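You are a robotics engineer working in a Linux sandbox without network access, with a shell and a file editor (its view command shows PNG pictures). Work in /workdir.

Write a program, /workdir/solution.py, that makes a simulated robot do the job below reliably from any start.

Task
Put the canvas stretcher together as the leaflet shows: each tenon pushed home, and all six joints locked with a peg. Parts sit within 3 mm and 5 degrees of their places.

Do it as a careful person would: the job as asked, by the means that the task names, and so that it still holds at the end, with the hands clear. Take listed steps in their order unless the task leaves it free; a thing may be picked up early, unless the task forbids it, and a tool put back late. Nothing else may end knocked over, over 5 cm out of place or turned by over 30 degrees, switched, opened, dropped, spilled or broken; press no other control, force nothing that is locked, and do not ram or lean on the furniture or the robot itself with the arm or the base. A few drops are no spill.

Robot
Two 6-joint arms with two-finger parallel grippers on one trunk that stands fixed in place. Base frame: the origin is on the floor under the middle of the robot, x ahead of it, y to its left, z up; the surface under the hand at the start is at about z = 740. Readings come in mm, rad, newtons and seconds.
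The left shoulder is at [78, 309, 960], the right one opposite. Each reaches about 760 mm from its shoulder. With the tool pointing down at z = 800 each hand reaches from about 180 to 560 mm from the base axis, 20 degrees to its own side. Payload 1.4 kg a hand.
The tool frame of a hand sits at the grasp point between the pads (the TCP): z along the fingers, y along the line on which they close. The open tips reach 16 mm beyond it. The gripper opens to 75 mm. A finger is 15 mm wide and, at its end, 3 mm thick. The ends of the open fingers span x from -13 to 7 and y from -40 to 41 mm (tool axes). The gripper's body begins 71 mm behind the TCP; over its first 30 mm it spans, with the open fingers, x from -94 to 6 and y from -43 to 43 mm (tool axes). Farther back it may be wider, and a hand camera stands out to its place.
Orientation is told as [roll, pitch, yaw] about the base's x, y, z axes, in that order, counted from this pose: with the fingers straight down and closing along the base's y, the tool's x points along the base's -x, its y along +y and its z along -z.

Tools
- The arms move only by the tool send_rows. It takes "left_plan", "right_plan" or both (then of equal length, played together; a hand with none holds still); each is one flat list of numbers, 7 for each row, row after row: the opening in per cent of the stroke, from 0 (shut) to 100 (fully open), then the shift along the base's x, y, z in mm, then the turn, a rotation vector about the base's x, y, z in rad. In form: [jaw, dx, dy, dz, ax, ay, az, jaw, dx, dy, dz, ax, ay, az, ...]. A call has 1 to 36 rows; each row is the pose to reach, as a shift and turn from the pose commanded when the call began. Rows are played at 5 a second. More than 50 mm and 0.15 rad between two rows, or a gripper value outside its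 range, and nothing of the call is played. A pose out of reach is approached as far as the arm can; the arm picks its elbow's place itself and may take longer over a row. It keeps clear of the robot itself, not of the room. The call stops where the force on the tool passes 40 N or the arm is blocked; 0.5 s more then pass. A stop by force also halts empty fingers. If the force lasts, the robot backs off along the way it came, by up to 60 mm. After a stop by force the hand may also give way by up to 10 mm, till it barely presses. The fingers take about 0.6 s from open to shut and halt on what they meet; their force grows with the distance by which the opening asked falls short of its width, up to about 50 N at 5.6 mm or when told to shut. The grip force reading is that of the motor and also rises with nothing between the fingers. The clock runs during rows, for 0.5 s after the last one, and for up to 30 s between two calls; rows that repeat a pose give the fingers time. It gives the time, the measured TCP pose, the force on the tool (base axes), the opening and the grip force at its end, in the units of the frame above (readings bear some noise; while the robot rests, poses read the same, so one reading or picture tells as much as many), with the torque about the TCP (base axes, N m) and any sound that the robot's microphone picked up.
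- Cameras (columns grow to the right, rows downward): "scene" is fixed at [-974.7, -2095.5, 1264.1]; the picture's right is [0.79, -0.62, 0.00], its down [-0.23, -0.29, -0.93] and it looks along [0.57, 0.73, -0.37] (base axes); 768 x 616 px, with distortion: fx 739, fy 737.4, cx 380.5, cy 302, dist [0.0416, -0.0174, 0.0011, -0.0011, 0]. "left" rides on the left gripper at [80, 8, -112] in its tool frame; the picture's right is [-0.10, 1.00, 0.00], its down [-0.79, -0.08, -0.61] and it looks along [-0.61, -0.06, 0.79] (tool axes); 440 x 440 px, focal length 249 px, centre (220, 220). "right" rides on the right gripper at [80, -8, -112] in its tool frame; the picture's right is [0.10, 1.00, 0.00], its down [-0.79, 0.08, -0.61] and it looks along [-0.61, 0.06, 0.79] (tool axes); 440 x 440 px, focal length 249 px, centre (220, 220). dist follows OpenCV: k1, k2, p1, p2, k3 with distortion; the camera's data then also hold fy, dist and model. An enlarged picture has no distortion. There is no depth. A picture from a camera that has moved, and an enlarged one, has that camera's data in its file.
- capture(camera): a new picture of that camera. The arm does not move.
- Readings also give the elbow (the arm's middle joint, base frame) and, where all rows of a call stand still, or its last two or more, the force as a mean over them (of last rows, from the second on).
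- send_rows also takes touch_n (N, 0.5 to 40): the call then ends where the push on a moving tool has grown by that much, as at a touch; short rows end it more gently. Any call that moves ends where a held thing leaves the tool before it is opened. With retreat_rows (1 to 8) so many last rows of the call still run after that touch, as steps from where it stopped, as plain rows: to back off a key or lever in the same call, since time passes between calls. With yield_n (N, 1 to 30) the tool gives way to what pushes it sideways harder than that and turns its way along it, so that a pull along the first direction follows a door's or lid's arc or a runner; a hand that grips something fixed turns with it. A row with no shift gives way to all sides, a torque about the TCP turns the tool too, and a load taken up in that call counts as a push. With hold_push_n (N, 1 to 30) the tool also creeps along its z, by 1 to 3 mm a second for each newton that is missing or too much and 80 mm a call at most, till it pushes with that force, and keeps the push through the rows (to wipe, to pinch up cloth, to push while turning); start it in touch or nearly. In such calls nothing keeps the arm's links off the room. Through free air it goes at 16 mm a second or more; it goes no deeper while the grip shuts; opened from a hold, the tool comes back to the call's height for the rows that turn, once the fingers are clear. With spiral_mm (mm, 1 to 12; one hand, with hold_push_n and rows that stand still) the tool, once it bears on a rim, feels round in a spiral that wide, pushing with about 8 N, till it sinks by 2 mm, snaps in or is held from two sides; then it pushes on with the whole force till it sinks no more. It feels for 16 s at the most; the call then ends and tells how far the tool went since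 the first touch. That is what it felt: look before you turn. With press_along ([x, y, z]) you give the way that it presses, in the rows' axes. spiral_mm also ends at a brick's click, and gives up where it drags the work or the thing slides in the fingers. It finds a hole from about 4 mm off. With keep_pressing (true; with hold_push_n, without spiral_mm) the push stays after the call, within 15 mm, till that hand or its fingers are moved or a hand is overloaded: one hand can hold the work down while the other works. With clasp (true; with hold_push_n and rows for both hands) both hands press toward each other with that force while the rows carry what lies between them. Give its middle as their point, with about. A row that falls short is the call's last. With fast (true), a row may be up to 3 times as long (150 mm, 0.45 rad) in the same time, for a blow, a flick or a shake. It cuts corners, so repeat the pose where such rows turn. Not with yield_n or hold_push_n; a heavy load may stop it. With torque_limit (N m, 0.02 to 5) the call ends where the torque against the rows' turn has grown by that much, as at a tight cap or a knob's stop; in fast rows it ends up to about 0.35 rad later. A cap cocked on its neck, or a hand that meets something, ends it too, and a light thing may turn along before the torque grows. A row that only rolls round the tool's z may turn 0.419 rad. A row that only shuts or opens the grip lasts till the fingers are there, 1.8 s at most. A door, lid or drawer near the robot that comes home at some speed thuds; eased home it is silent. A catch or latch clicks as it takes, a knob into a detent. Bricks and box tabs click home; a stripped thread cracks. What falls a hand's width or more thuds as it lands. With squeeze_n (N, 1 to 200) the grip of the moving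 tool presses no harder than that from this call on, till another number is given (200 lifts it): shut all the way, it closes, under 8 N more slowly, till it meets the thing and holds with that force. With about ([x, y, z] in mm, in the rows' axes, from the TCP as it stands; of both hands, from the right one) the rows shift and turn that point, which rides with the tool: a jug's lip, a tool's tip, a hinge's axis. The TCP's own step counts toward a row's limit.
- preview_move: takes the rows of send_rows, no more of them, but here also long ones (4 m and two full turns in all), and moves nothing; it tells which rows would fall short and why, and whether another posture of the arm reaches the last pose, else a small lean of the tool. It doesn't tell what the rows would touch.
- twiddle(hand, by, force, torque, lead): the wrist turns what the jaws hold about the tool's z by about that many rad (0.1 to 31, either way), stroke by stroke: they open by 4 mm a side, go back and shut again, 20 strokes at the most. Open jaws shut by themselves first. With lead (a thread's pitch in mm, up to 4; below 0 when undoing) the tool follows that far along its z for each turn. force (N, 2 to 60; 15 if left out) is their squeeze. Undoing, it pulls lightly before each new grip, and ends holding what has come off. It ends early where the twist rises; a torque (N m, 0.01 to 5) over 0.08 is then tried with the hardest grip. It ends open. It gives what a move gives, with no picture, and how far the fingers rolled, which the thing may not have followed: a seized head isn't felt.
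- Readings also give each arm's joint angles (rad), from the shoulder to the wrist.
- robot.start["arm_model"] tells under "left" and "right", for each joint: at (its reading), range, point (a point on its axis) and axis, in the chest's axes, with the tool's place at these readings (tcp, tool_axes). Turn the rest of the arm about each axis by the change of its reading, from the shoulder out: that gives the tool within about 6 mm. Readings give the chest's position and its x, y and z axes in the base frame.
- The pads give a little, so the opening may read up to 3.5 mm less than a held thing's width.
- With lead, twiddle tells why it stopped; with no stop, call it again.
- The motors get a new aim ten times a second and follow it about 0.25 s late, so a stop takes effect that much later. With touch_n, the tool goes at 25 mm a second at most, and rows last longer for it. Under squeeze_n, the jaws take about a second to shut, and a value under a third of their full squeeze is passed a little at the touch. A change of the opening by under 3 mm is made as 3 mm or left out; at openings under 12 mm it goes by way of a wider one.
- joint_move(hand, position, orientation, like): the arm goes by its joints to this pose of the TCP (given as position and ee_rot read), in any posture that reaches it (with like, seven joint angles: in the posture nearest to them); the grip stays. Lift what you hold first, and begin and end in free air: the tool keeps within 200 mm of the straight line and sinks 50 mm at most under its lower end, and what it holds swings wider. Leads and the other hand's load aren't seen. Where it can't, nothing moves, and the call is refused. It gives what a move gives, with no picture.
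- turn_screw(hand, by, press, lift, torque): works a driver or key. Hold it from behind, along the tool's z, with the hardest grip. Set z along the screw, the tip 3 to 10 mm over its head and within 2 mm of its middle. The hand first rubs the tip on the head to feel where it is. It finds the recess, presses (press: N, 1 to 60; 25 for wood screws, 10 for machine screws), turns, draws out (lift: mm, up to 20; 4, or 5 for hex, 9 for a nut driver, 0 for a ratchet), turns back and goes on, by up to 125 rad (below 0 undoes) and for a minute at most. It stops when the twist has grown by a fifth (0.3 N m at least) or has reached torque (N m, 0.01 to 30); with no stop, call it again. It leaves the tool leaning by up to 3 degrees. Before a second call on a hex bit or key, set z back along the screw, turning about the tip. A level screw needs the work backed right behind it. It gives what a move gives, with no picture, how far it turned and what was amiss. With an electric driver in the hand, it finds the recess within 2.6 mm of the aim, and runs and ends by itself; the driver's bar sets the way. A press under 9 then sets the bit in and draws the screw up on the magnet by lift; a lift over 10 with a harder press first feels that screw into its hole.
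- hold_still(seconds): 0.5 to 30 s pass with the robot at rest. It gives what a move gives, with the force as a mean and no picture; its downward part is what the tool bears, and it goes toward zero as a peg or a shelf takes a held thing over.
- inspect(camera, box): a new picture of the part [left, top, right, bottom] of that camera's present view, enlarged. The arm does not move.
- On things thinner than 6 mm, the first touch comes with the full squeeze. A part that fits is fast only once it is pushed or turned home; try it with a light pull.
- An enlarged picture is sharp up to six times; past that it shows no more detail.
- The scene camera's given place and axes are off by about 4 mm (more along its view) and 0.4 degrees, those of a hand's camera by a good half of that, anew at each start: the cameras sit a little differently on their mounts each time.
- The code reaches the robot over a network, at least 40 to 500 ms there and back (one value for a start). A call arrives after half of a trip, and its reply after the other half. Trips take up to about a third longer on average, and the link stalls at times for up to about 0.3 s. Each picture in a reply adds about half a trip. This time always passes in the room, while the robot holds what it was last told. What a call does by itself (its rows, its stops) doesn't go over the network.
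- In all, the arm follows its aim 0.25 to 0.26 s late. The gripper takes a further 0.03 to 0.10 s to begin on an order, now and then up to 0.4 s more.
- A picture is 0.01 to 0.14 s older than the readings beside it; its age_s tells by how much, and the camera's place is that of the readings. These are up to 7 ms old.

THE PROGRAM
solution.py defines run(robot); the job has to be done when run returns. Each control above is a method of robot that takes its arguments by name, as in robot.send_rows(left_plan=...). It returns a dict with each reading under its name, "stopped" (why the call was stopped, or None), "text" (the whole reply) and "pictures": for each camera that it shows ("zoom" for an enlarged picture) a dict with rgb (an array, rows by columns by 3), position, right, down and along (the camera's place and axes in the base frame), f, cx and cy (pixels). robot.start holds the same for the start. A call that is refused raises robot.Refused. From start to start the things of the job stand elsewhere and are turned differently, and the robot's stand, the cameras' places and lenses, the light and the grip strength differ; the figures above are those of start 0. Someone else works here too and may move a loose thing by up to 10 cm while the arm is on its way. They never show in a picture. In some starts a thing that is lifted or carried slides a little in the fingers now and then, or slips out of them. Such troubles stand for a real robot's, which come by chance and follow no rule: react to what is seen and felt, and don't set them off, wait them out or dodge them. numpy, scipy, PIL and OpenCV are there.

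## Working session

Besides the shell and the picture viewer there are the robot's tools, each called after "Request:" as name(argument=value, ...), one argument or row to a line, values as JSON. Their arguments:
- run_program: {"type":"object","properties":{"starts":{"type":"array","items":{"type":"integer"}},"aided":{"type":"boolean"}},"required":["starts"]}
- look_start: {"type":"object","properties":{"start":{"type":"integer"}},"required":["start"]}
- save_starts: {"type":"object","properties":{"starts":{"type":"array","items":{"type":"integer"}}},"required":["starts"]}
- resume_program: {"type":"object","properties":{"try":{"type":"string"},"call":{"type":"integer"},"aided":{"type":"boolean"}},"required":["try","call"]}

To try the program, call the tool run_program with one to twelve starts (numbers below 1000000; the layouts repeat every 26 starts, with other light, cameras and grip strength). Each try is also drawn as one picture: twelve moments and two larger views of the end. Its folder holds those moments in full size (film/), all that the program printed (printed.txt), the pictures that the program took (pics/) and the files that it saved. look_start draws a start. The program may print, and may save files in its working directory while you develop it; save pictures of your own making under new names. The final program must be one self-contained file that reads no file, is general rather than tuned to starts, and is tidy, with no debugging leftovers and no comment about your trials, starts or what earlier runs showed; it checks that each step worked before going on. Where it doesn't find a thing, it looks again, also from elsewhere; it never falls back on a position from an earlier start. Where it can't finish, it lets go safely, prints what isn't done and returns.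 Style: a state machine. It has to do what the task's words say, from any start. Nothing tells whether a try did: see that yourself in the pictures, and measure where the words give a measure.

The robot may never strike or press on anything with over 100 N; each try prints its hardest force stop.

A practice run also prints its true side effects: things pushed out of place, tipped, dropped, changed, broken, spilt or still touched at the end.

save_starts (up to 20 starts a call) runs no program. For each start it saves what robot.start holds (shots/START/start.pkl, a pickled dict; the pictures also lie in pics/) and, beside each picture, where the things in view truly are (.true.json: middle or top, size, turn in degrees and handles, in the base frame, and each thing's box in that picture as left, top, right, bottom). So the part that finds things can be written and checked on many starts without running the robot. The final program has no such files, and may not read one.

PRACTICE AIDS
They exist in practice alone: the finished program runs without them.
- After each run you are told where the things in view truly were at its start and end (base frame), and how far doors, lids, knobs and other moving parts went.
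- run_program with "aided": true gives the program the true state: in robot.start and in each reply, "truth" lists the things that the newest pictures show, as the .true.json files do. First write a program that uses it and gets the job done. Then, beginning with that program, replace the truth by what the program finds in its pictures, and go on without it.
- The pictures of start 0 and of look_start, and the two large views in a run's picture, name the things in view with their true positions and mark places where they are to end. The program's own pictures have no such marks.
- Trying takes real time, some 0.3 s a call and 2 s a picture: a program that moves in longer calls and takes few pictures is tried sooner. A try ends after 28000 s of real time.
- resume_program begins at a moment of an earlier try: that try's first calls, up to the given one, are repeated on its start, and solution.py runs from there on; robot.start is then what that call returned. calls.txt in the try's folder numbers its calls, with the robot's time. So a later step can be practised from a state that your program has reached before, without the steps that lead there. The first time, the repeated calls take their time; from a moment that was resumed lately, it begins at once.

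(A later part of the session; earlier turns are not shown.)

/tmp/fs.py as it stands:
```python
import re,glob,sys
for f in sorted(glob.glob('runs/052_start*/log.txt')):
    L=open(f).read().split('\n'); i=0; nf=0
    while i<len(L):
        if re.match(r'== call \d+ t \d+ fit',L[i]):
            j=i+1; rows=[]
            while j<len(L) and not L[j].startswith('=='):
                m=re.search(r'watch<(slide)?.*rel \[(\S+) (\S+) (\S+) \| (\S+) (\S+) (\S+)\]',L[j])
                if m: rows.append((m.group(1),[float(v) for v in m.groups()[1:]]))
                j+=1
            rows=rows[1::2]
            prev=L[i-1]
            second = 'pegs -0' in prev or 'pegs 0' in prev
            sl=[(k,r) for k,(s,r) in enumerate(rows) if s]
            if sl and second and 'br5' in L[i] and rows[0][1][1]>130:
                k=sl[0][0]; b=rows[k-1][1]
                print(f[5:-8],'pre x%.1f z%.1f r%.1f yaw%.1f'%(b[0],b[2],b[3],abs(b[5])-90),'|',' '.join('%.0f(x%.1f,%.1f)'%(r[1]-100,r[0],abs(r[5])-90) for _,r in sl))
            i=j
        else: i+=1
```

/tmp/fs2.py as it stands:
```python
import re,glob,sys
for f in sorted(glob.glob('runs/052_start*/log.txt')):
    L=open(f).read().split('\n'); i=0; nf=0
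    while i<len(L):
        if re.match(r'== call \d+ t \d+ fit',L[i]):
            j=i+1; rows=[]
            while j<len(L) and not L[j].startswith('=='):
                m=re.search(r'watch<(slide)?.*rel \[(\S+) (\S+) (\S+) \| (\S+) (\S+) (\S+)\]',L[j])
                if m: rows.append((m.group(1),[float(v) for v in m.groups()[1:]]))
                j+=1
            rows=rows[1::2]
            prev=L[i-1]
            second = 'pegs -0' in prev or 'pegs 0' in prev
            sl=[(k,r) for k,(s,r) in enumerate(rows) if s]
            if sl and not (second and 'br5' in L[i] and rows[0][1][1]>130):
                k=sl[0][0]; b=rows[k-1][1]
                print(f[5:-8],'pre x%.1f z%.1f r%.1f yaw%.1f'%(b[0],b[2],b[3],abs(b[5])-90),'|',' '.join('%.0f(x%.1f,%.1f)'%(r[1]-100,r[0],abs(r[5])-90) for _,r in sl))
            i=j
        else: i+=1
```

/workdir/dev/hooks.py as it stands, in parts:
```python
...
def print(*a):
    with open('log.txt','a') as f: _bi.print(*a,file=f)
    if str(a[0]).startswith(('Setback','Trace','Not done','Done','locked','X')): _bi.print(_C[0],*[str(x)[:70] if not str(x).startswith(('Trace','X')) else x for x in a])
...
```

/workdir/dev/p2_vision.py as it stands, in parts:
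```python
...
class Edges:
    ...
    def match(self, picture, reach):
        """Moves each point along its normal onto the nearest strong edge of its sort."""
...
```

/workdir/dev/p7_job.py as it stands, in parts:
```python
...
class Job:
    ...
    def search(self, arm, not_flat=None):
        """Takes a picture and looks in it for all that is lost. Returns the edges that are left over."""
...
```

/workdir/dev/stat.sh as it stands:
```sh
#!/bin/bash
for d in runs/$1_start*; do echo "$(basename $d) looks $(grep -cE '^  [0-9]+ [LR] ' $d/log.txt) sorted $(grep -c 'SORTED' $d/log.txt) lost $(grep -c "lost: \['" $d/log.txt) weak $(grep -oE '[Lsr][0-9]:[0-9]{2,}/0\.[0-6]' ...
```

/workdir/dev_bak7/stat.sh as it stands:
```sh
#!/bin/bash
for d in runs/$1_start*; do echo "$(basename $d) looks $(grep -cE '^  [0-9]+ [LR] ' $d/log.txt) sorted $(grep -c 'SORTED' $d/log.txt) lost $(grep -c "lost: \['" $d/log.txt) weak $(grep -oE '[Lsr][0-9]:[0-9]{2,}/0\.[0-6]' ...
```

Request:
run_program(
  starts=[31007,34319,43214,20049,6234,36527,12460,50003,50112,50221,50330,50439],
)

```text
start 31007: the program ran to its end; ended at 1258 s after 614 calls; force stops 0; side effects: none; picture: runs/052_start31007/film.png
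truly, at the start (base frame, mm): long stretcher bar middle [450.0, 40.0, 761.0], turned -92.0 degrees; long stretcher bar middle [573.0, 291.0, 761.0], turned 178.0 degrees; short stretcher bar middle [558.0, -189.0, 761.0], turned -92.0 degrees; short stretcher bar middle [555.0, -274.0, 761.0], turned -92.0 degrees; narrow cross brace middle [576.0, 381.0, 761.0], turned -92.0 degrees; locking peg middle [428.0, -350.0, 768.0], turned -92.0 degrees; locking peg middle [478.0, -351.0, 768.0], turned -92.0 degrees; locking peg middle [528.0, -353.0, 768.0], turned -92.0 degrees; locking peg middle [578.0, -355.0, 768.0], turned -92.0 degrees; locking peg middle [628.0, -356.0, 768.0], turned -92.0 degrees; locking peg middle [677.0, -358.0, 768.0], turned -92.0 degrees
truly, at the end (base frame, mm): long stretcher bar middle [636.0, 1.0, 761.0], turned 89.0 degrees; long stretcher bar middle [435.0, 2.0, 761.0], turned -91.0 degrees; short stretcher bar middle [532.0, -128.0, 761.0], turned -90.0 degrees; short stretcher bar middle [538.0, 132.0, 761.0], turned 90.0 degrees; narrow cross brace middle [535.0, 2.0, 761.0], turned 90.0 degrees; locking peg middle [631.0, -129.0, 768.0], turned 123.0 degrees; locking peg middle [633.0, 1.0, 768.0], turned 100.0 degrees; locking peg middle [437.0, 2.0, 768.0], turned -92.0 degrees; locking peg middle [434.0, -128.0, 768.0], turned -91.0 degrees; locking peg middle [636.0, 131.0, 768.0], turned 78.0 degrees
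614 Done: all six joints are closed and locked.

start 34319: the program ran to its end; ended at 1530 s after 706 calls; force stops 0; side effects: none; picture: runs/052_start34319/film.png
truly, at the start (base frame, mm): long stretcher bar middle [450.0, 60.0, 761.0], turned -90.0 degrees; long stretcher bar middle [565.0, 315.0, 761.0], turned 180.0 degrees; short stretcher bar middle [565.0, -165.0, 761.0], turned -90.0 degrees; short stretcher bar middle [565.0, -250.0, 761.0], turned -90.0 degrees; narrow cross brace middle [565.0, 405.0, 761.0], turned -90.0 degrees; locking peg middle [440.0, -330.0, 768.0], turned -90.0 degrees; locking peg middle [490.0, -330.0, 768.0], turned -90.0 degrees; locking peg middle [540.0, -330.0, 768.0], turned -90.0 degrees; locking peg middle [590.0, -330.0, 768.0], turned -90.0 degrees; locking peg middle [640.0, -330.0, 768.0], turned -90.0 degrees; locking peg middle [690.0, -330.0, 768.0], turned -90.0 degrees
truly, at the end (base frame, mm): long stretcher bar middle [632.0, -8.0, 761.0], turned 88.0 degrees; long stretcher bar middle [431.0, -4.0, 761.0], turned -92.0 degrees; short stretcher bar middle [527.0, -136.0, 761.0], turned -91.0 degrees; short stretcher bar middle [536.0, 124.0, 761.0], turned 89.0 degrees; narrow cross brace middle [532.0, -6.0, 761.0], turned 89.0 degrees; locking peg middle [625.0, -138.0, 768.0], turned 99.0 degrees; locking peg middle [437.0, 126.0, 768.0], turned -60.0 degrees; locking peg middle [630.0, -8.0, 768.0], turned 99.0 degrees; locking peg middle [434.0, -4.0, 768.0], turned -90.0 degrees; locking peg middle [429.0, -134.0, 768.0], turned -90.0 degrees; locking peg middle [634.0, 121.0, 768.0], turned 99.0 degrees; stretcher work board middle [565.0, 60.0, 755.0], turned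 -90.0 degrees
88 Setback: the long bar is not where it was
516 Setback: row 1 steps farther than a row can; nothing moved
706 Done: all six joints are closed and locked.

start 43214: the program ran to its end; ended at 1384 s after 677 calls; force stops 0; side effects: none; picture: runs/052_start43214/film.png
truly, at the start (base frame, mm): long stretcher bar middle [449.0, 45.0, 761.0], turned -91.0 degrees; long stretcher bar middle [568.0, 298.0, 761.0], turned 179.0 degrees; short stretcher bar middle [561.0, -182.0, 761.0], turned -91.0 degrees; short stretcher bar middle [559.0, -267.0, 761.0], turned -91.0 degrees; narrow cross brace middle [569.0, 388.0, 761.0], turned -91.0 degrees; locking peg middle [433.0, -345.0, 768.0], turned -91.0 degrees; locking peg middle [483.0, -345.0, 768.0], turned -91.0 degrees; locking peg middle [533.0, -346.0, 768.0], turned -91.0 degrees; locking peg middle [583.0, -347.0, 768.0], turned -91.0 degrees; locking peg middle [633.0, -348.0, 768.0], turned -91.0 degrees; locking peg middle [683.0, -348.0, 768.0], turned -91.0 degrees
truly, at the end (base frame, mm): long stretcher bar middle [638.0, -1.0, 761.0], turned 89.0 degrees; long stretcher bar middle [437.0, -2.0, 761.0], turned -91.0 degrees; short stretcher bar middle [536.0, -132.0, 761.0], turned -90.0 degrees; short stretcher bar middle [538.0, 128.0, 761.0], turned 90.0 degrees; narrow cross brace middle [537.0, -2.0, 761.0], turned 90.0 degrees; locking peg middle [634.0, -131.0, 768.0], turned 103.0 degrees; locking peg middle [635.0, -2.0, 768.0], turned 101.0 degrees; locking peg middle [438.0, -132.0, 768.0], turned -91.0 degrees; locking peg middle [637.0, 128.0, 768.0], turned 81.0 degrees
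43 Setback: stopped in row 4 (right hand): the held thing left the tool; the comma
677 Done: all six joints are closed and locked.

start 20049: the program ran to its end; ended at 1291 s after 697 calls; force stops 0; side effects: none; picture: runs/052_start20049/film.png
truly, at the start (base frame, mm): long stretcher bar middle [440.0, 63.0, 761.0], turned -91.0 degrees; long stretcher bar middle [559.0, 316.0, 761.0], turned 179.0 degrees; short stretcher bar middle [551.0, -164.0, 761.0], turned -91.0 degrees; short stretcher bar middle [549.0, -249.0, 761.0], turned -91.0 degrees; narrow cross brace middle [561.0, 406.0, 761.0], turned -91.0 degrees; locking peg middle [673.0, -331.0, 768.0], turned -91.0 degrees
truly, at the end (base frame, mm): long stretcher bar middle [619.0, -4.0, 761.0], turned 89.0 degrees; long stretcher bar middle [418.0, -5.0, 761.0], turned -91.0 degrees; short stretcher bar middle [517.0, -134.0, 761.0], turned -90.0 degrees; short stretcher bar middle [520.0, 126.0, 761.0], turned 90.0 degrees; narrow cross brace middle [518.0, -4.0, 761.0], turned 90.0 degrees; locking peg middle [615.0, -133.0, 768.0], turned 101.0 degrees; locking peg middle [616.0, -3.0, 768.0], turned 101.0 degrees; locking peg middle [418.0, -135.0, 768.0], turned -91.0 degrees; locking peg middle [618.0, 126.0, 768.0], turned 79.0 degrees; stretcher work board middle [554.0, 61.0, 755.0], turned -91.0 degrees
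477 Setback: row 1 steps farther than a row can; nothing moved
697 Done: all six joints are closed and locked.

start 6234: the program ran to its end; ended at 1352 s after 643 calls; force stops 0; side effects: none; picture: runs/052_start6234/film.png
truly, at the start (base frame, mm): long stretcher bar middle [443.0, 48.0, 761.0], turned -92.0 degrees; long stretcher bar middle [565.0, 300.0, 761.0], turned 178.0 degrees; short stretcher bar middle [551.0, -180.0, 761.0], turned -92.0 degrees; short stretcher bar middle [548.0, -265.0, 761.0], turned -92.0 degrees; narrow cross brace middle [568.0, 390.0, 761.0], turned -92.0 degrees; locking peg middle [421.0, -341.0, 768.0], turned -92.0 degrees; locking peg middle [471.0, -343.0, 768.0], turned -92.0 degrees; locking peg middle [521.0, -344.0, 768.0], turned -92.0 degrees; locking peg middle [571.0, -346.0, 768.0], turned -92.0 degrees; locking peg middle [621.0, -347.0, 768.0], turned -92.0 degrees; locking peg middle [671.0, -349.0, 768.0], turned -92.0 degrees
truly, at the end (base frame, mm): long stretcher bar middle [629.0, 5.0, 761.0], turned 90.0 degrees; long stretcher bar middle [428.0, 2.0, 761.0], turned -90.0 degrees; short stretcher bar middle [528.0, -126.0, 761.0], turned -89.0 degrees; short stretcher bar middle [528.0, 134.0, 761.0], turned 91.0 degrees; narrow cross brace middle [529.0, 4.0, 761.0], turned 91.0 degrees; locking peg middle [627.0, -125.0, 768.0], turned 103.0 degrees; locking peg middle [430.0, 132.0, 768.0], turned -64.0 degrees; locking peg middle [627.0, 5.0, 768.0], turned 79.0 degrees; locking peg middle [430.0, 2.0, 768.0], turned -94.0 degrees; locking peg middle [430.0, -128.0, 768.0], turned -93.0 degrees; locking peg middle [627.0, 135.0, 768.0], turned 80.0 degrees
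643 Done: all six joints are closed and locked.

start 36527: the program ran to its end; ended at 1502 s after 719 calls; force stops 0; side effects: none; picture: runs/052_start36527/film.png
truly, at the start (base frame, mm): long stretcher bar middle [450.0, 60.0, 761.0], turned -90.0 degrees; long stretcher bar middle [565.0, 315.0, 761.0], turned 180.0 degrees; short stretcher bar middle [565.0, -165.0, 761.0], turned -90.0 degrees; short stretcher bar middle [565.0, -250.0, 761.0], turned -90.0 degrees; narrow cross brace middle [565.0, 405.0, 761.0], turned -90.0 degrees; locking peg middle [440.0, -330.0, 768.0], turned -90.0 degrees; locking peg middle [490.0, -330.0, 768.0], turned -90.0 degrees; locking peg middle [540.0, -330.0, 768.0], turned -90.0 degrees; locking peg middle [590.0, -330.0, 768.0], turned -90.0 degrees; locking peg middle [640.0, -330.0, 768.0], turned -90.0 degrees; locking peg middle [690.0, -330.0, 768.0], turned -90.0 degrees
truly, at the end (base frame, mm): long stretcher bar middle [637.0, 7.0, 761.0], turned 91.0 degrees; long stretcher bar middle [436.0, 1.0, 761.0], turned -89.0 degrees; short stretcher bar middle [540.0, -126.0, 761.0], turned -88.0 degrees; short stretcher bar middle [534.0, 134.0, 761.0], turned 92.0 degrees; narrow cross brace middle [537.0, 4.0, 761.0], turned 92.0 degrees; locking peg middle [638.0, -123.0, 768.0], turned 125.0 degrees; locking peg middle [436.0, 131.0, 768.0], turned -61.0 degrees; locking peg middle [635.0, 6.0, 768.0], turned 80.0 degrees; locking peg middle [439.0, 1.0, 768.0], turned -90.0 degrees; locking peg middle [441.0, -129.0, 768.0], turned -90.0 degrees; locking peg middle [632.0, 136.0, 768.0], turned 87.0 degrees; stretcher work board middle [565.0, 60.0, 755.0], turned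 -90.0 degrees
46 Setback: stopped in row 4 (left hand): the held thing left the tool; the comman
719 Done: all six joints are closed and locked.

start 12460: the program ran to its end; ended at 1356 s after 649 calls; force stops 0; side effects: none; picture: runs/052_start12460/film.png
truly, at the start (base frame, mm): long stretcher bar middle [453.0, 56.0, 761.0], turned -92.0 degrees; long stretcher bar middle [579.0, 306.0, 761.0], turned 178.0 degrees; short stretcher bar middle [559.0, -174.0, 761.0], turned -92.0 degrees; short stretcher bar middle [555.0, -258.0, 761.0], turned -92.0 degrees; narrow cross brace middle [583.0, 396.0, 761.0], turned -92.0 degrees; locking peg middle [427.0, -333.0, 768.0], turned -92.0 degrees; locking peg middle [477.0, -335.0, 768.0], turned -92.0 degrees; locking peg middle [527.0, -337.0, 768.0], turned -92.0 degrees; locking peg middle [577.0, -339.0, 768.0], turned -92.0 degrees; locking peg middle [627.0, -342.0, 768.0], turned -92.0 degrees; locking peg middle [677.0, -344.0, 768.0], turned -92.0 degrees; stretcher work board middle [568.0, 51.0, 755.0], turned -92.0 degrees
truly, at the end (base frame, mm): long stretcher bar middle [638.0, -6.0, 761.0], turned 88.0 degrees; long stretcher bar middle [437.0, -2.0, 761.0], turned -92.0 degrees; short stretcher bar middle [533.0, -133.0, 761.0], turned -91.0 degrees; short stretcher bar middle [542.0, 126.0, 761.0], turned 89.0 degrees; narrow cross brace middle [537.0, -4.0, 761.0], turned 89.0 degrees; locking peg middle [631.0, -135.0, 768.0], turned 122.0 degrees; locking peg middle [635.0, -6.0, 768.0], turned 77.0 degrees; locking peg middle [435.0, -132.0, 768.0], turned -93.0 degrees; locking peg middle [640.0, 124.0, 768.0], turned 81.0 degrees
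58 Setback: the short bar is not where it was
649 Done: all six joints are closed and locked.

start 50003: the program ran to its end; ended at 1222 s after 658 calls; force stops 0; side effects: none; picture: runs/052_start50003/film.png
truly, at the start (base frame, mm): long stretcher bar middle [445.0, 88.0, 761.0], turned -92.0 degrees; long stretcher bar middle [569.0, 339.0, 761.0], turned 178.0 degrees; short stretcher bar middle [551.0, -141.0, 761.0], turned -92.0 degrees; short stretcher bar middle [548.0, -226.0, 761.0], turned -92.0 degrees; narrow cross brace middle [572.0, 429.0, 761.0], turned -92.0 degrees; locking peg middle [620.0, -308.0, 768.0], turned -92.0 degrees; locking peg middle [670.0, -310.0, 768.0], turned -92.0 degrees
truly, at the end (base frame, mm): long stretcher bar middle [628.0, -5.0, 761.0], turned 87.0 degrees; long stretcher bar middle [427.0, 2.0, 761.0], turned -93.0 degrees; short stretcher bar middle [521.0, -131.0, 761.0], turned -92.0 degrees; short stretcher bar middle [533.0, 128.0, 761.0], turned 88.0 degrees; narrow cross brace middle [527.0, -2.0, 761.0], turned 88.0 degrees; locking peg middle [619.0, -135.0, 768.0], turned 99.0 degrees; locking peg middle [625.0, -5.0, 768.0], turned 76.0 degrees; locking peg middle [631.0, 125.0, 768.0], turned 66.0 degrees; stretcher work board middle [559.0, 84.0, 755.0], turned -92.0 degrees
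658 Done: all six joints are closed and locked.

start 50112: the program ran to its end; ended at 1213 s after 637 calls; force stops 0; side effects: none; picture: runs/052_start50112/film.png
truly, at the start (base frame, mm): long stretcher bar middle [452.0, 47.0, 761.0], turned -91.0 degrees; long stretcher bar middle [570.0, 301.0, 761.0], turned 179.0 degrees; short stretcher bar middle [564.0, -179.0, 761.0], turned -91.0 degrees; short stretcher bar middle [563.0, -264.0, 761.0], turned -91.0 degrees; narrow cross brace middle [571.0, 391.0, 761.0], turned -91.0 degrees; locking peg middle [437.0, -343.0, 768.0], turned -91.0 degrees; locking peg middle [487.0, -343.0, 768.0], turned -91.0 degrees; locking peg middle [537.0, -344.0, 768.0], turned -91.0 degrees; locking peg middle [587.0, -345.0, 768.0], turned -91.0 degrees; locking peg middle [637.0, -345.0, 768.0], turned -91.0 degrees; locking peg middle [687.0, -346.0, 768.0], turned -91.0 degrees
truly, at the end (base frame, mm): long stretcher bar middle [640.0, -11.0, 761.0], turned 88.0 degrees; long stretcher bar middle [439.0, -7.0, 761.0], turned -92.0 degrees; short stretcher bar middle [535.0, -139.0, 761.0], turned -91.0 degrees; short stretcher bar middle [544.0, 121.0, 761.0], turned 89.0 degrees; narrow cross brace middle [539.0, -9.0, 761.0], turned 89.0 degrees; locking peg middle [633.0, -141.0, 768.0], turned 122.0 degrees; locking peg middle [637.0, -11.0, 768.0], turned 99.0 degrees; locking peg middle [436.0, -137.0, 768.0], turned -90.0 degrees; locking peg middle [642.0, 118.0, 768.0], turned 89.0 degrees; stretcher work board middle [567.0, 46.0, 755.0], turned -91.0 degrees
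65 Setback: stopped in row 5 (left hand): the held thing left the tool; the comman
637 Done: all six joints are closed and locked.

start 50221: the program ran to its end; ended at 1199 s after 630 calls; force stops 0; side effects: none; picture: runs/052_start50221/film.png
truly, at the start (base frame, mm): long stretcher bar middle [450.0, 40.0, 761.0], turned -92.0 degrees; long stretcher bar middle [573.0, 291.0, 761.0], turned 178.0 degrees; short stretcher bar middle [558.0, -189.0, 761.0], turned -92.0 degrees; short stretcher bar middle [555.0, -274.0, 761.0], turned -92.0 degrees; narrow cross brace middle [576.0, 381.0, 761.0], turned -92.0 degrees; locking peg middle [528.0, -353.0, 768.0], turned -92.0 degrees; locking peg middle [578.0, -355.0, 768.0], turned -92.0 degrees; locking peg middle [628.0, -356.0, 768.0], turned -92.0 degrees; locking peg middle [677.0, -358.0, 768.0], turned -92.0 degrees
truly, at the end (base frame, mm): long stretcher bar middle [633.0, 6.0, 761.0], turned 89.0 degrees; long stretcher bar middle [432.0, 8.0, 761.0], turned -91.0 degrees; short stretcher bar middle [529.0, -123.0, 761.0], turned -90.0 degrees; short stretcher bar middle [535.0, 137.0, 761.0], turned 89.0 degrees; narrow cross brace middle [532.0, 7.0, 761.0], turned 90.0 degrees; locking peg middle [627.0, -124.0, 768.0], turned 122.0 degrees; locking peg middle [437.0, 138.0, 768.0], turned -64.0 degrees; locking peg middle [630.0, 7.0, 768.0], turned 100.0 degrees; locking peg middle [434.0, 8.0, 768.0], turned -92.0 degrees; locking peg middle [431.0, -122.0, 768.0], turned -92.0 degrees; locking peg middle [634.0, 136.0, 768.0], turned 85.0 degrees
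45 Setback: stopped in row 17 (right hand): the held thing left the tool; the comm
206 Setback: stopped in row 5 (left hand): the held thing left the tool; the comman
630 Done: all six joints are closed and locked.

start 50330: the program ran to its end; ended at 1360 s after 667 calls; force stops 0; side effects: none; picture: runs/052_start50330/film.png
truly, at the start (base frame, mm): long stretcher bar middle [443.0, 48.0, 761.0], turned -92.0 degrees; long stretcher bar middle [565.0, 300.0, 761.0], turned 178.0 degrees; short stretcher bar middle [551.0, -180.0, 761.0], turned -92.0 degrees; short stretcher bar middle [548.0, -265.0, 761.0], turned -92.0 degrees; narrow cross brace middle [568.0, 390.0, 761.0], turned -92.0 degrees; locking peg middle [421.0, -341.0, 768.0], turned -92.0 degrees; locking peg middle [471.0, -343.0, 768.0], turned -92.0 degrees; locking peg middle [521.0, -344.0, 768.0], turned -92.0 degrees; locking peg middle [571.0, -346.0, 768.0], turned -92.0 degrees; locking peg middle [621.0, -347.0, 768.0], turned -92.0 degrees; locking peg middle [671.0, -349.0, 768.0], turned -92.0 degrees
truly, at the end (base frame, mm): long stretcher bar middle [627.0, 3.0, 761.0], turned 88.0 degrees; long stretcher bar middle [426.0, 6.0, 761.0], turned -91.0 degrees; short stretcher bar middle [522.0, -125.0, 761.0], turned -91.0 degrees; short stretcher bar middle [529.0, 135.0, 761.0], turned 89.0 degrees; narrow cross brace middle [526.0, 5.0, 761.0], turned 89.0 degrees; locking peg middle [621.0, -126.0, 768.0], turned 100.0 degrees; locking peg middle [624.0, 3.0, 768.0], turned 78.0 degrees; locking peg middle [424.0, -124.0, 768.0], turned -93.0 degrees; locking peg middle [628.0, 133.0, 768.0], turned 77.0 degrees
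18 Setback: the long bar is not where it was
667 Done: all six joints are closed and locked.

start 50439: the program ran to its end; ended at 1291 s after 653 calls; force stops 0; side effects: none; picture: runs/052_start50439/film.png
truly, at the start (base frame, mm): long stretcher bar middle [450.0, 60.0, 761.0], turned -90.0 degrees; long stretcher bar middle [565.0, 315.0, 761.0], turned 180.0 degrees; short stretcher bar middle [565.0, -165.0, 761.0], turned -90.0 degrees; short stretcher bar middle [565.0, -250.0, 761.0], turned -90.0 degrees; narrow cross brace middle [565.0, 405.0, 761.0], turned -90.0 degrees; locking peg middle [590.0, -330.0, 768.0], turned -90.0 degrees; locking peg middle [640.0, -330.0, 768.0], turned -90.0 degrees; locking peg middle [690.0, -330.0, 768.0], turned -90.0 degrees
truly, at the end (base frame, mm): long stretcher bar middle [630.0, -6.0, 761.0], turned 88.0 degrees; long stretcher bar middle [429.0, -4.0, 761.0], turned -92.0 degrees; short stretcher bar middle [526.0, -135.0, 761.0], turned -91.0 degrees; short stretcher bar middle [533.0, 125.0, 761.0], turned 89.0 degrees; narrow cross brace middle [530.0, -5.0, 761.0], turned 89.0 degrees; locking peg middle [624.0, -136.0, 768.0], turned 123.0 degrees; locking peg middle [628.0, -6.0, 768.0], turned 99.0 degrees; locking peg middle [428.0, -133.0, 768.0], turned -89.0 degrees; locking peg middle [632.0, 124.0, 768.0], turned 82.0 degrees; stretcher work board middle [565.0, 60.0, 755.0], turned -90.0 degrees
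653 Done: all six joints are closed and locked.
```

```bash
cd /workdir; sed -i "s#runs/0\[34\]\*_start\*#runs/052_start*#" /tmp/fs.py /tmp/fs2.py; python3 /tmp/fs.py; python3 /tmp/fs2.py | sed -E 's/\([^)]*\)//g; s/.*\| //' | sort | uniq -c | sort -rn | head -20; dev/stat.sh 052; for r in 34319 20049; do grep -B12 -A6 "row 1 steps" runs/052_start$r/log.txt | cut -c1-175; echo; done
```

```text
052_start12460 pre x-0.7 z-0.1 r0.1 yaw0.1 | 23(x0.1,0.1) 0(x0.7,-0.2)
052_start20049 pre x-0.2 z-0.4 r0.0 yaw0.1 | 31(x0.6,-0.1)
052_start20049 pre x2.3 z-0.5 r0.0 yaw-0.5 | 44(x1.0,-0.4) 21(x0.6,-0.1) 1(x0.0,0.1) 1(x0.3,0.1) 1(x0.4,0.1) 1(x-0.7,0.7)
052_start31007 pre x-1.1 z-0.1 r0.0 yaw0.4 | 22(x-0.6,0.5) 0(x0.4,0.1)
052_start34319 pre x0.5 z-0.5 r0.1 yaw0.1 | 31(x0.6,-0.2)
052_start34319 pre x0.9 z-0.4 r-0.0 yaw0.0 | 44(x1.5,0.2) 20(x0.5,0.0) 0(x-0.0,-0.2)
052_start36527 pre x-1.0 z0.0 r0.0 yaw-0.2 | 19(x0.3,0.0) 0(x0.2,0.0)
052_start43214 pre x-0.4 z-0.2 r-0.0 yaw-0.1 | 21(x-0.7,0.3) 0(x-0.2,0.2)
052_start50003 pre x-0.5 z0.3 r-0.0 yaw0.1 | 23(x0.1,0.2) -0(x-0.2,0.2)
052_start50112 pre x0.1 z-0.1 r0.1 yaw0.2 | 20(x0.1,0.0) -0(x-0.4,0.1)
052_start50221 pre x-0.5 z-0.7 r-0.0 yaw0.2 | 19(x0.3,0.0) 0(x-0.0,0.1)
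052_start50330 pre x-0.8 z-0.2 r0.0 yaw0.3 | 21(x-0.1,0.2) 0(x-0.1,0.2)
052_start50439 pre x0.4 z-0.7 r0.0 yaw0.0 | 21(x-0.8,-0.3) 0(x-0.3,-0.1)
052_start6234 pre x0.5 z-0.3 r0.0 yaw0.1 | 19(x-0.6,-0.4) 0(x-0.5,-0.2)
      8 17 -1
      8 16 -1
      5 14 -1
      3 19 -1
      3 18 -1
      3 15 -1
      1 21 -1
      1 20 -1
      1 20 -0
      1 14 -2
      1 13 -1
      1 12 -2
      1 -1
052_start12460 looks 287 sorted 2 lost 1 weak 7 servo 0 setbacks 1 Done: all si
052_start20049 looks 315 sorted 0 lost 0 weak 1 servo 2 setbacks 1 Done: all si
052_start31007 looks 269 sorted 0 lost 0 weak 11 servo 0 setbacks 0 Done: all si
052_start34319 looks 309 sorted 4 lost 1 weak 3 servo 0 setbacks 2 Done: all si
052_start36527 looks 334 sorted 3 lost 0 weak 14 servo 8 setbacks 1 Done: all si
052_start43214 looks 304 sorted 1 lost 0 weak 9 servo 1 setbacks 1 Done: all si
052_start50003 looks 292 sorted 2 lost 0 weak 10 servo 2 setbacks 0 Done: all si
052_start50112 looks 283 sorted 2 lost 0 weak 1 servo 0 setbacks 1 Done: all si
052_start50221 looks 277 sorted 2 lost 0 weak 6 servo 0 setbacks 2 Done: all si
052_start50330 looks 300 sorted 2 lost 1 weak 3 servo 4 setbacks 1 Done: all si
052_start50439 looks 294 sorted 1 lost 0 weak 2 servo 2 setbacks 0 Done: all si
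052_start6234 looks 290 sorted 2 lost 0 weak 6 servo 4 setbacks 0 Done: all si
  210 R take bd0:10/0.45(10/0.5) br5:97/0.93(22/0.7)
  211 R take bd0:8/0.64(8/0.6) br5:83/0.95(23/0.8)
  212 R take<join<fit bd0:8/0.64(8/0.6) br5:55/0.92(22/0.8)
     gap 27.8 in hand [54.4 1.1 11.4 | 180.0 28.0 -0.1]
  213 L holding_down<__enter__<join<fit L2:75/1.00(14/1.0)
  214 L holding_down<__enter__ L2:78/1.00(17/1.0)
  215 L watch<join<fit L2:71/1.00(18/1.0) br5:63/0.98(9/1.0) rel [3.5 143.8 -0.5 | 0.1 -0.2 -89.5] F [-0.3  0.4 15.9]
  216 R watch<join<fit bd0:8/0.62(8/0.6) L2:95/1.00(29/1.0) br5:55/0.94(22/0.9) rel [3.7 143.6 -0.6 | 0.0 -0.1 -89.5] F [0.  0.4 0.7]
  217 L watch<join L2:71/1.00(18/1.0) br5:63/0.98(9/1.0) rel [0.8 138.9 -0.6 | 0.1 -0.0 -90.1] F [-1.   0.1 16.4]
  218 R watch<join bd0:8/0.55(8/0.6) L2:90/0.99(29/1.0) br5:51/0.98(19/0.9) rel [0.5 138.9 -0.5 | 0.1 0.0 -90.1] F [ 0.  -0.3  1.7]
  219 L watch<slide<push<join L2:64/1.00(17/1.0) br5:66/0.97(7/1.0) rel [-0.5 130.0 0.1 | -0.4 0.0 -89.9] F [-1.2  0.7 16. ]
  220 R watch<slide<push<join bd0:8/0.54(8/0.5) L2:115/0.99(25/1.0) br5:41/1.00(18/1.0) rel [0.6 130.6 -0.5 | -0.4 -0.1 -89.8] F [ 0.5 -2.5  2.3]
Setback: row 1 steps farther than a row can; nothing moved
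== call 516 t 1135 recover
== call 519 t 1140 choose L1[665.7 -3.9 761.0 | 0.0 0.0 89.0] gaps -0.0 0.0 0.0 pegs 0.0 0.0 0.0
== call 519 t 1140 fit br5[565.7 -2.3 761.0 | 0.0 0.0 179.0] L2[434.3 1.3 761.0 | 0.0 0.0 -90.9] 1
     take br5 right [55.0 -0.0 10.5 | 180.0 22.0 -0.0]
  221 R take<join<fit br5:92/1.00(17/1.0)
  222 R take bd0:10/0.52(10/0.5) br5:89/1.00(19/1.0)

  198 R take bd0:9/0.75(9/0.8) br5:89/0.99(22/1.0)
  199 R take bd0:8/0.39(8/0.4) br5:81/0.99(23/1.0)
  200 R take<join<fit bd0:8/0.64(8/0.6) br5:51/0.99(22/1.0)
     gap 27.6 in hand [-55.7 -0.9 10.5 | 180.0 27.8 -179.9]
  201 L holding_down<__enter__<join<fit L2:71/1.00(14/1.0)
  202 L holding_down<__enter__ L2:78/1.00(17/1.0)
  203 L watch<join<fit L2:70/1.00(17/1.0) br5:59/1.00(8/1.0) rel [0.4 144.7 -0.6 | -0.1 0.1 89.6] F [-2.6  2.5 17.5]
  204 R watch<join<fit bd0:8/0.60(8/0.6) L2:95/1.00(30/1.0) br5:51/0.99(22/1.0) rel [1.0 144.6 -0.3 | -0.1 0.0 89.3] F [-0.4  0.6 -1.2]
  205 L watch<join L2:70/0.99(17/1.0) br5:58/1.00(7/1.0) rel [-0.5 138.9 -0.4 | 0.0 0.0 90.2] F [ 0.   0.9 17.1]
  206 R watch<join bd0:8/0.62(8/0.6) L2:92/1.00(29/1.0) br5:48/0.98(19/1.0) rel [-0.2 138.9 -0.4 | 0.0 -0.0 90.1] F [ 0.6  0.4 -0.9]
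  207 L watch<slide<push<join L2:63/1.00(17/1.0) br5:61/1.00(4/1.0) rel [-0.2 130.5 0.2 | 0.4 0.0 89.9] F [-1.2  0.8 17.5]
  208 R watch<slide<push<join bd0:8/0.72(8/0.7) L2:122/0.99(25/1.0) br5:38/0.98(18/1.0) rel [0.6 130.7 -0.3 | 0.5 0.1 89.9] F [ 0.1 -2.5  1.7]
Setback: row 1 steps farther than a row can; nothing moved
== call 477 t 904 recover
== call 480 t 909 choose L1[659.9 0.5 761.0 | 0.0 0.0 90.9] gaps 0.0 0.0 0.0 pegs 0.0 0.0 0.0
== call 480 t 909 fit br5[559.9 -1.2 761.0 | 0.0 0.0 0.9] L2[429.9 -1.4 761.0 | 0.0 -0.0 -88.9] 1
     take br5 right [-55.0 0.0 10.5 | 180.0 22.0 180.0]
  209 R take<join<fit br5:94/1.00(17/1.0)
  210 R take br5:91/0.99(19/1.0)
```

```bash
cd /workdir && sed -n 75,90p dev/p1_geom.py; cat > /tmp/fs3.py <<'E'
import re,glob,sys
out=[]
for f in sorted(glob.glob('runs/0[345]*_start*/log.txt')):
    L=open(f).read().split('\n'); i=0
    while i<len(L):
        if re.match(r'== call \d+ t \d+ fit',L[i]):
            j=i+1; rows=[]; tk=ih=''
            while j<len(L) and not L[j].startswith('=='):
                m=re.search(r'watch<(slide)?.*rel \[(\S+) (\S+) (\S+) \| (\S+) (\S+) (\S+)\]',L[j])
                if m: rows.append((m.group(1),[float(v) for v in m.groups()[1:]]))
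                if L[j].startswith('     take'): tk=L[j].split()
                if 'in hand' in L[j]: ih=L[j].split('in hand')[1]
                j+=1
            rows=rows[1::2]; prev=L[i-1]
            second = 'pegs -0' in prev or 'pegs 0' in prev
            sl=[(k,r) for k,(s,r) in enumerate(rows) if s]
            if sl and second and 'br5' in L[i] and rows[0][1][1]>130:
                k,r=sl[0]; b=rows[k-1][1]; sg=1 if b[5]>0 else -1
                out.append((tk[2],tk[8],'FAIL' if r[1]>126 else 'ok  ',f[5:-8],'pre roll %.1f yaw %.1f z %.1f'%(b[3]*sg,(b[5]-90*sg),b[2]),'post roll %.1f yaw %.1f x %.1f'%(r[3]*sg,(r[5]-90*sg),r[0]),ih))
            i=j
        else: i+=1
for o in sorted(out): print(*o)
E
python3 /tmp/fs3.py
```

```text
def line(a, b, pace=30.0):
    """Poses from a to b, at most pace apart."""
    step = step_between(a, b)
    n = int(max(1, np.ceil(np.linalg.norm(step[:3]) / pace), np.ceil(np.linalg.norm(step[3:]) / 0.1)))
    return [nudged(a, step * (i + 1) / n) for i in range(n)]


def hand_pose(place, yaw, tilt, lean=0.0):
    """Yaw turns the hand about the vertical, tilt points it away from its camera, lean to its left (degrees)."""
    return pose(Rotation.from_euler("ZXY", [yaw, lean, -tilt], degrees=True).as_matrix() @ TOOL_DOWN, place)


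def lever(offset):
    """Maps a small step of a body at one point to its step at a point lying offset farther on."""
    M = np.eye(6)
    M[:3, 3:] = np.cross(offset, np.eye(3))
left 28.0 FAIL 046_start36527 pre roll -0.1 yaw -0.1 z -0.3 post roll -0.3 yaw -0.4 x 1.3  [53.8 -1.0 16.6 | -180.0 28.0 -0.1]
left 28.0 ok   030_start3 pre roll 0.1 yaw -0.2 z -0.7 post roll -0.0 yaw 0.1 x -0.0  [54.2 2.0 13.7 | -179.8 27.8 -0.1]
left 28.0 ok   035_start4 pre roll -0.1 yaw 0.2 z -0.2 post roll 0.1 yaw 0.2 x -0.2  [-54.0 -2.5 12.0 | 179.9 28.2 -179.9]
left 28.0 ok   044_start20007 pre roll -0.0 yaw 0.0 z -0.1 post roll 0.1 yaw -0.2 x 0.5  [-56.0 -0.5 11.2 | 179.7 27.8 179.5]
left 28.0 ok   046_start20013 pre roll 0.1 yaw 0.3 z -0.0 post roll 0.4 yaw -0.1 x 0.4  [-54.7 -1.6 11.1 | 179.8 27.8 -179.7]
left 28.0 ok   046_start33215 pre roll 0.1 yaw -0.2 z 0.2 post roll 0.1 yaw 0.0 x 0.5  [-55.6 -3.3 12.7 | 179.9 27.8 179.8]
left 28.0 ok   046_start34319 pre roll 0.1 yaw 0.1 z -0.2 post roll 0.3 yaw 0.0 x -0.0  [55.7 -0.7 11.4 | 179.8 28.0 0.0]
left 28.0 ok   046_start35423 pre roll 0.1 yaw 0.1 z 0.1 post roll 0.1 yaw 0.1 x -0.0  [55.4 -0.3 14.7 | -179.9 27.7 -0.6]
left 28.0 ok   047_start20056 pre roll -0.0 yaw 0.0 z -0.1 post roll 0.2 yaw 0.0 x 0.2  [-56.1 0.8 10.5 | 179.5 28.0 -179.9]
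left 28.0 ok   050_start36527 pre roll 0.0 yaw 0.2 z -0.0 post roll 0.1 yaw -0.2 x 0.6  [57.1 -1.2 10.9 | -180.0 27.6 0.5]
left 28.0 ok   052_start50112 pre roll 0.1 yaw 0.2 z -0.1 post roll 0.1 yaw 0.0 x 0.1  [-54.4 -1.9 12.8 | -180.0 27.7 180.0]
left 28.0 ok   052_start50221 pre roll 0.0 yaw -0.2 z -0.7 post roll -0.0 yaw 0.0 x 0.3  [54.6 2.8 11.7 | 179.9 28.0 -0.5]
right 22.0 FAIL 052_start20049 pre roll 0.0 yaw -0.5 z -0.5 post roll 0.2 yaw -0.4 x 1.0  [-54.3 -0.9 13.7 | 179.9 22.0 179.9]
right 22.0 FAIL 052_start34319 pre roll 0.0 yaw 0.0 z -0.4 post roll 0.2 yaw -0.2 x 1.5  [54.0 1.2 10.0 | 179.9 22.0 0.1]
right 22.0 ok   035_start5 pre roll 0.1 yaw -0.1 z -0.2 post roll 0.1 yaw 0.2 x -0.6  [-55.2 -0.9 8.7 | -179.9 22.0 -179.7]
right 22.0 ok   046_start20025 pre roll 0.0 yaw 0.2 z -0.1 post roll 0.0 yaw 0.3 x -0.5  [-53.7 0.2 13.4 | -179.9 22.1 -180.0]
right 22.0 ok   046_start20051 pre roll 0.1 yaw 0.0 z -0.3 post roll 0.3 yaw 0.3 x -0.4  [56.5 -2.4 9.4 | -179.7 21.3 -0.0]
right 22.0 ok   047_start20038 pre roll 0.1 yaw 0.0 z -0.3 post roll 0.1 yaw 0.4 x -0.6  [-54.6 -0.3 13.5 | 179.9 22.1 179.8]
right 22.0 ok   047_start20051 pre roll -0.0 yaw -0.2 z -0.4 post roll 0.0 yaw 0.2 x -0.0  [-55.4 2.5 12.3 | -179.9 21.8 179.9]
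right 22.0 ok   047_start6234 pre roll 0.1 yaw 0.0 z -0.3 post roll 0.0 yaw 0.2 x -0.1  [-54.6 1.4 10.2 | -180.0 21.8 179.8]
right 22.0 ok   052_start50003 pre roll -0.0 yaw 0.1 z 0.3 post roll 0.0 yaw 0.2 x 0.1  [-55.9 -0.4 8.4 | 179.9 22.0 -179.8]
right 28.0 FAIL 030_start0 pre roll -0.0 yaw 0.2 z -0.1 post roll 0.6 yaw 0.6 x -0.7  [-56.1 2.8 11.1 | 180.0 27.8 -180.0]
right 28.0 FAIL 034_start3 pre roll 0.0 yaw 0.1 z -0.2 post roll 0.6 yaw 0.5 x -0.3  [54.8 -1.0 11.3 | -180.0 28.1 0.2]
right 28.0 FAIL 035_start9 pre roll 0.0 yaw -0.3 z -0.1 post roll 0.2 yaw 0.2 x 0.4  [55.5 -1.3 11.3 | -179.8 27.8 0.2]
right 28.0 FAIL 036_start1 pre roll 0.1 yaw 0.2 z 0.0 post roll 0.4 yaw 0.4 x -0.6  [55.6 -1.1 10.0 | -179.9 27.9 0.3]
right 28.0 FAIL 039_start12460 pre roll -0.1 yaw 0.0 z 0.3 post roll 0.6 yaw 0.5 x -0.8  [56.6 1.3 11.0 | -179.7 27.6 0.0]
right 28.0 FAIL 044_start6234 pre roll 0.0 yaw 0.1 z -0.5 post roll 0.2 yaw 0.4 x -0.2  [-55.0 1.4 11.9 | 179.9 27.8 179.5]
right 28.0 FAIL 046_start20049 pre roll 0.2 yaw 0.0 z -0.3 post roll 0.3 yaw -0.2 x 0.5  [56.1 0.9 9.9 | -179.7 28.1 0.2]
right 28.0 FAIL 047_start31007 pre roll 0.0 yaw 0.2 z 0.0 post roll 0.4 yaw 0.4 x -1.2  [-54.7 -1.0 12.9 | -179.9 28.1 -179.6]
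right 28.0 FAIL 047_start34319 pre roll -0.0 yaw 0.1 z -0.5 post roll 0.1 yaw -0.1 x -0.2  [-54.8 -1.2 11.6 | 180.0 28.0 179.7]
right 28.0 FAIL 047_start43214 pre roll 0.1 yaw -0.1 z -0.3 post roll 0.5 yaw 0.6 x -1.1  [-55.5 -0.1 10.8 | -180.0 27.8 180.0]
right 28.0 FAIL 049_start31007 pre roll -0.0 yaw -0.3 z 0.1 post roll 0.4 yaw 0.5 x -1.3  [-55.1 -1.0 12.8 | -179.9 27.7 180.0]
right 28.0 FAIL 052_start20049 pre roll 0.0 yaw 0.1 z -0.4 post roll 0.5 yaw -0.1 x 0.6  [-55.7 -0.9 10.5 | 180.0 27.8 -179.9]
right 28.0 FAIL 052_start34319 pre roll -0.1 yaw -0.1 z -0.5 post roll 0.4 yaw 0.2 x 0.6  [54.4 1.1 11.4 | 180.0 28.0 -0.1]
right 28.0 ok   030_start6 pre roll -0.1 yaw 0.0 z 0.2 post roll -0.0 yaw 0.1 x -0.2  [55.3 -0.5 9.9 | 180.0 27.8 0.0]
right 28.0 ok   030_start8 pre roll -0.1 yaw 0.1 z -0.1 post roll -0.0 yaw 0.2 x -0.4  [57.7 1.3 8.9 | -179.6 27.7 0.1]
right 28.0 ok   035_start1 pre roll 0.1 yaw 0.1 z -0.0 post roll 0.1 yaw 0.2 x -0.1  [55.4 -1.1 10.1 | 180.0 28.0 -0.0]
right 28.0 ok   035_start2 pre roll 0.1 yaw -0.3 z -0.4 post roll 0.2 yaw 0.4 x -0.5  [56.0 1.5 10.3 | -179.6 27.6 0.0]
right 28.0 ok   035_start7 pre roll 0.2 yaw 0.1 z -0.3 post roll 0.3 yaw 0.2 x -0.2  [55.0 -0.2 10.9 | -179.6 28.0 0.5]
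right 28.0 ok   044_start20006 pre roll 0.1 yaw 0.4 z -0.1 post roll -0.1 yaw 0.2 x -0.0  [-55.8 -2.0 11.4 | -180.0 27.8 179.8]
right 28.0 ok   044_start20021 pre roll -0.1 yaw 0.3 z 0.1 post roll -0.2 yaw 0.2 x -0.3  [55.4 -1.0 14.5 | 180.0 27.9 0.0]
right 28.0 ok   044_start20024 pre roll 0.1 yaw 0.4 z 0.1 post roll 0.1 yaw -0.2 x 0.4  [-56.5 1.5 8.9 | -179.9 27.7 179.6]
right 28.0 ok   044_start20027 pre roll -0.0 yaw 0.0 z 0.0 post roll 0.2 yaw 0.1 x 0.2  [55.7 0.2 12.2 | -179.9 27.7 -0.2]
right 28.0 ok   044_start20037 pre roll -0.1 yaw 0.3 z -0.5 post roll 0.1 yaw 0.1 x 0.2  [-56.0 1.1 12.2 | 179.9 27.9 -179.7]
right 28.0 ok   044_start20038 pre roll 0.0 yaw 0.1 z -0.3 post roll 0.2 yaw 0.5 x -0.7  [-55.9 -0.1 11.0 | 179.9 27.9 179.8]
right 28.0 ok   044_start20048 pre roll 0.2 yaw 0.0 z -0.5 post roll 0.3 yaw 0.1 x -0.0  [-54.5 -1.8 13.1 | 180.0 27.9 -180.0]
right 28.0 ok   044_start20074 pre roll -0.0 yaw 0.2 z -0.1 post roll 0.5 yaw 0.0 x 0.1  [-55.4 0.4 10.7 | -179.9 27.9 -179.9]
right 28.0 ok   046_start20056 pre roll 0.1 yaw 0.2 z -0.5 post roll 0.1 yaw 0.0 x 0.2  [-55.6 1.4 11.2 | -179.8 28.0 -179.6]
right 28.0 ok   046_start31007 pre roll 0.1 yaw 0.3 z -0.1 post roll 0.2 yaw 0.4 x -0.4  [-55.7 -0.9 10.9 | -180.0 28.0 -179.3]
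right 28.0 ok   046_start32111 pre roll 0.1 yaw 0.1 z -0.3 post roll 0.0 yaw 0.2 x -0.7  [-54.8 -0.7 12.9 | 180.0 27.9 -179.9]
right 28.0 ok   046_start37631 pre roll 0.0 yaw -0.3 z -0.2 post roll 0.3 yaw 0.2 x -0.2  [54.7 -0.5 11.3 | 179.8 28.1 -0.3]
right 28.0 ok   047_start20013 pre roll 0.0 yaw 0.3 z -0.1 post roll 0.2 yaw 0.4 x -0.6  [-55.4 0.2 11.2 | -179.7 28.0 -179.4]
right 28.0 ok   047_start20048 pre roll 0.1 yaw 0.4 z -0.0 post roll 0.2 yaw 0.3 x -0.3  [55.1 1.8 13.1 | 179.9 27.9 0.0]
right 28.0 ok   047_start20049 pre roll -0.0 yaw 0.2 z -0.2 post roll 0.2 yaw 0.1 x 0.2  [54.6 1.0 12.8 | 180.0 28.2 0.6]
right 28.0 ok   047_start41004 pre roll -0.2 yaw 0.1 z -0.2 post roll -0.0 yaw 0.2 x -0.2  [-55.8 -1.7 14.3 | 179.9 27.6 -179.5]
right 28.0 ok   047_start42109 pre roll 0.2 yaw 0.3 z 0.2 post roll 0.1 yaw 0.0 x 0.1  [54.7 0.2 12.8 | -180.0 27.9 -0.2]
right 28.0 ok   051_start31007 pre roll -0.0 yaw 0.1 z 0.2 post roll 0.1 yaw 0.4 x -0.5  [-56.6 -1.1 11.0 | -180.0 27.9 -179.7]
right 28.0 ok   052_start12460 pre roll 0.1 yaw 0.1 z -0.1 post roll 0.1 yaw 0.1 x 0.1  [-55.1 -1.2 10.5 | -179.8 27.8 179.8]
right 28.0 ok   052_start31007 pre roll 0.0 yaw 0.4 z -0.1 post roll -0.0 yaw 0.5 x -0.6  [-55.8 -1.0 9.6 | 180.0 27.9 -179.3]
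right 28.0 ok   052_start36527 pre roll -0.0 yaw 0.2 z 0.0 post roll 0.1 yaw 0.0 x 0.3  [55.8 0.9 13.6 | -179.7 27.8 0.1]
right 28.0 ok   052_start43214 pre roll -0.0 yaw -0.1 z -0.2 post roll 0.1 yaw 0.3 x -0.7  [-55.4 -0.1 10.7 | -179.9 27.9 -180.0]
right 28.0 ok   052_start50330 pre roll 0.0 yaw 0.3 z -0.2 post roll 0.1 yaw 0.2 x -0.1  [-54.8 0.3 12.9 | -179.9 28.1 180.0]
right 28.0 ok   052_start50439 pre roll -0.0 yaw 0.0 z -0.7 post roll 0.3 yaw 0.3 x -0.8  [54.9 0.2 11.3 | -180.0 27.7 -0.2]
right 28.0 ok   052_start6234 pre roll -0.0 yaw -0.1 z -0.3 post roll 0.2 yaw 0.4 x -0.6  [55.3 -1.4 11.8 | 179.9 27.7 0.1]
```

```bash
cd /workdir && python3 - <<'E'
import cv2,numpy as np
ims=[]
for r,ns in (('052_start34319',(217,219)),('052_start20049',(205,207))):
  for n in ns:
    im=cv2.imread(f'runs/{r}/o{n:03d}.jpg')
    im=cv2.resize(im[330:720,100:580],None,fx=1.6,fy=1.6,interpolation=cv2.INTER_CUBIC)
    cv2.putText(im,r[9:]+' '+str(n),(5,25),0,0.8,(0,255,255),2); ims.append(im)
cv2.imwrite('/tmp/m.png',np.vstack([np.hstack(ims[:2]),np.hstack(ims[2:])]))
E
```

```text
(no output)
```

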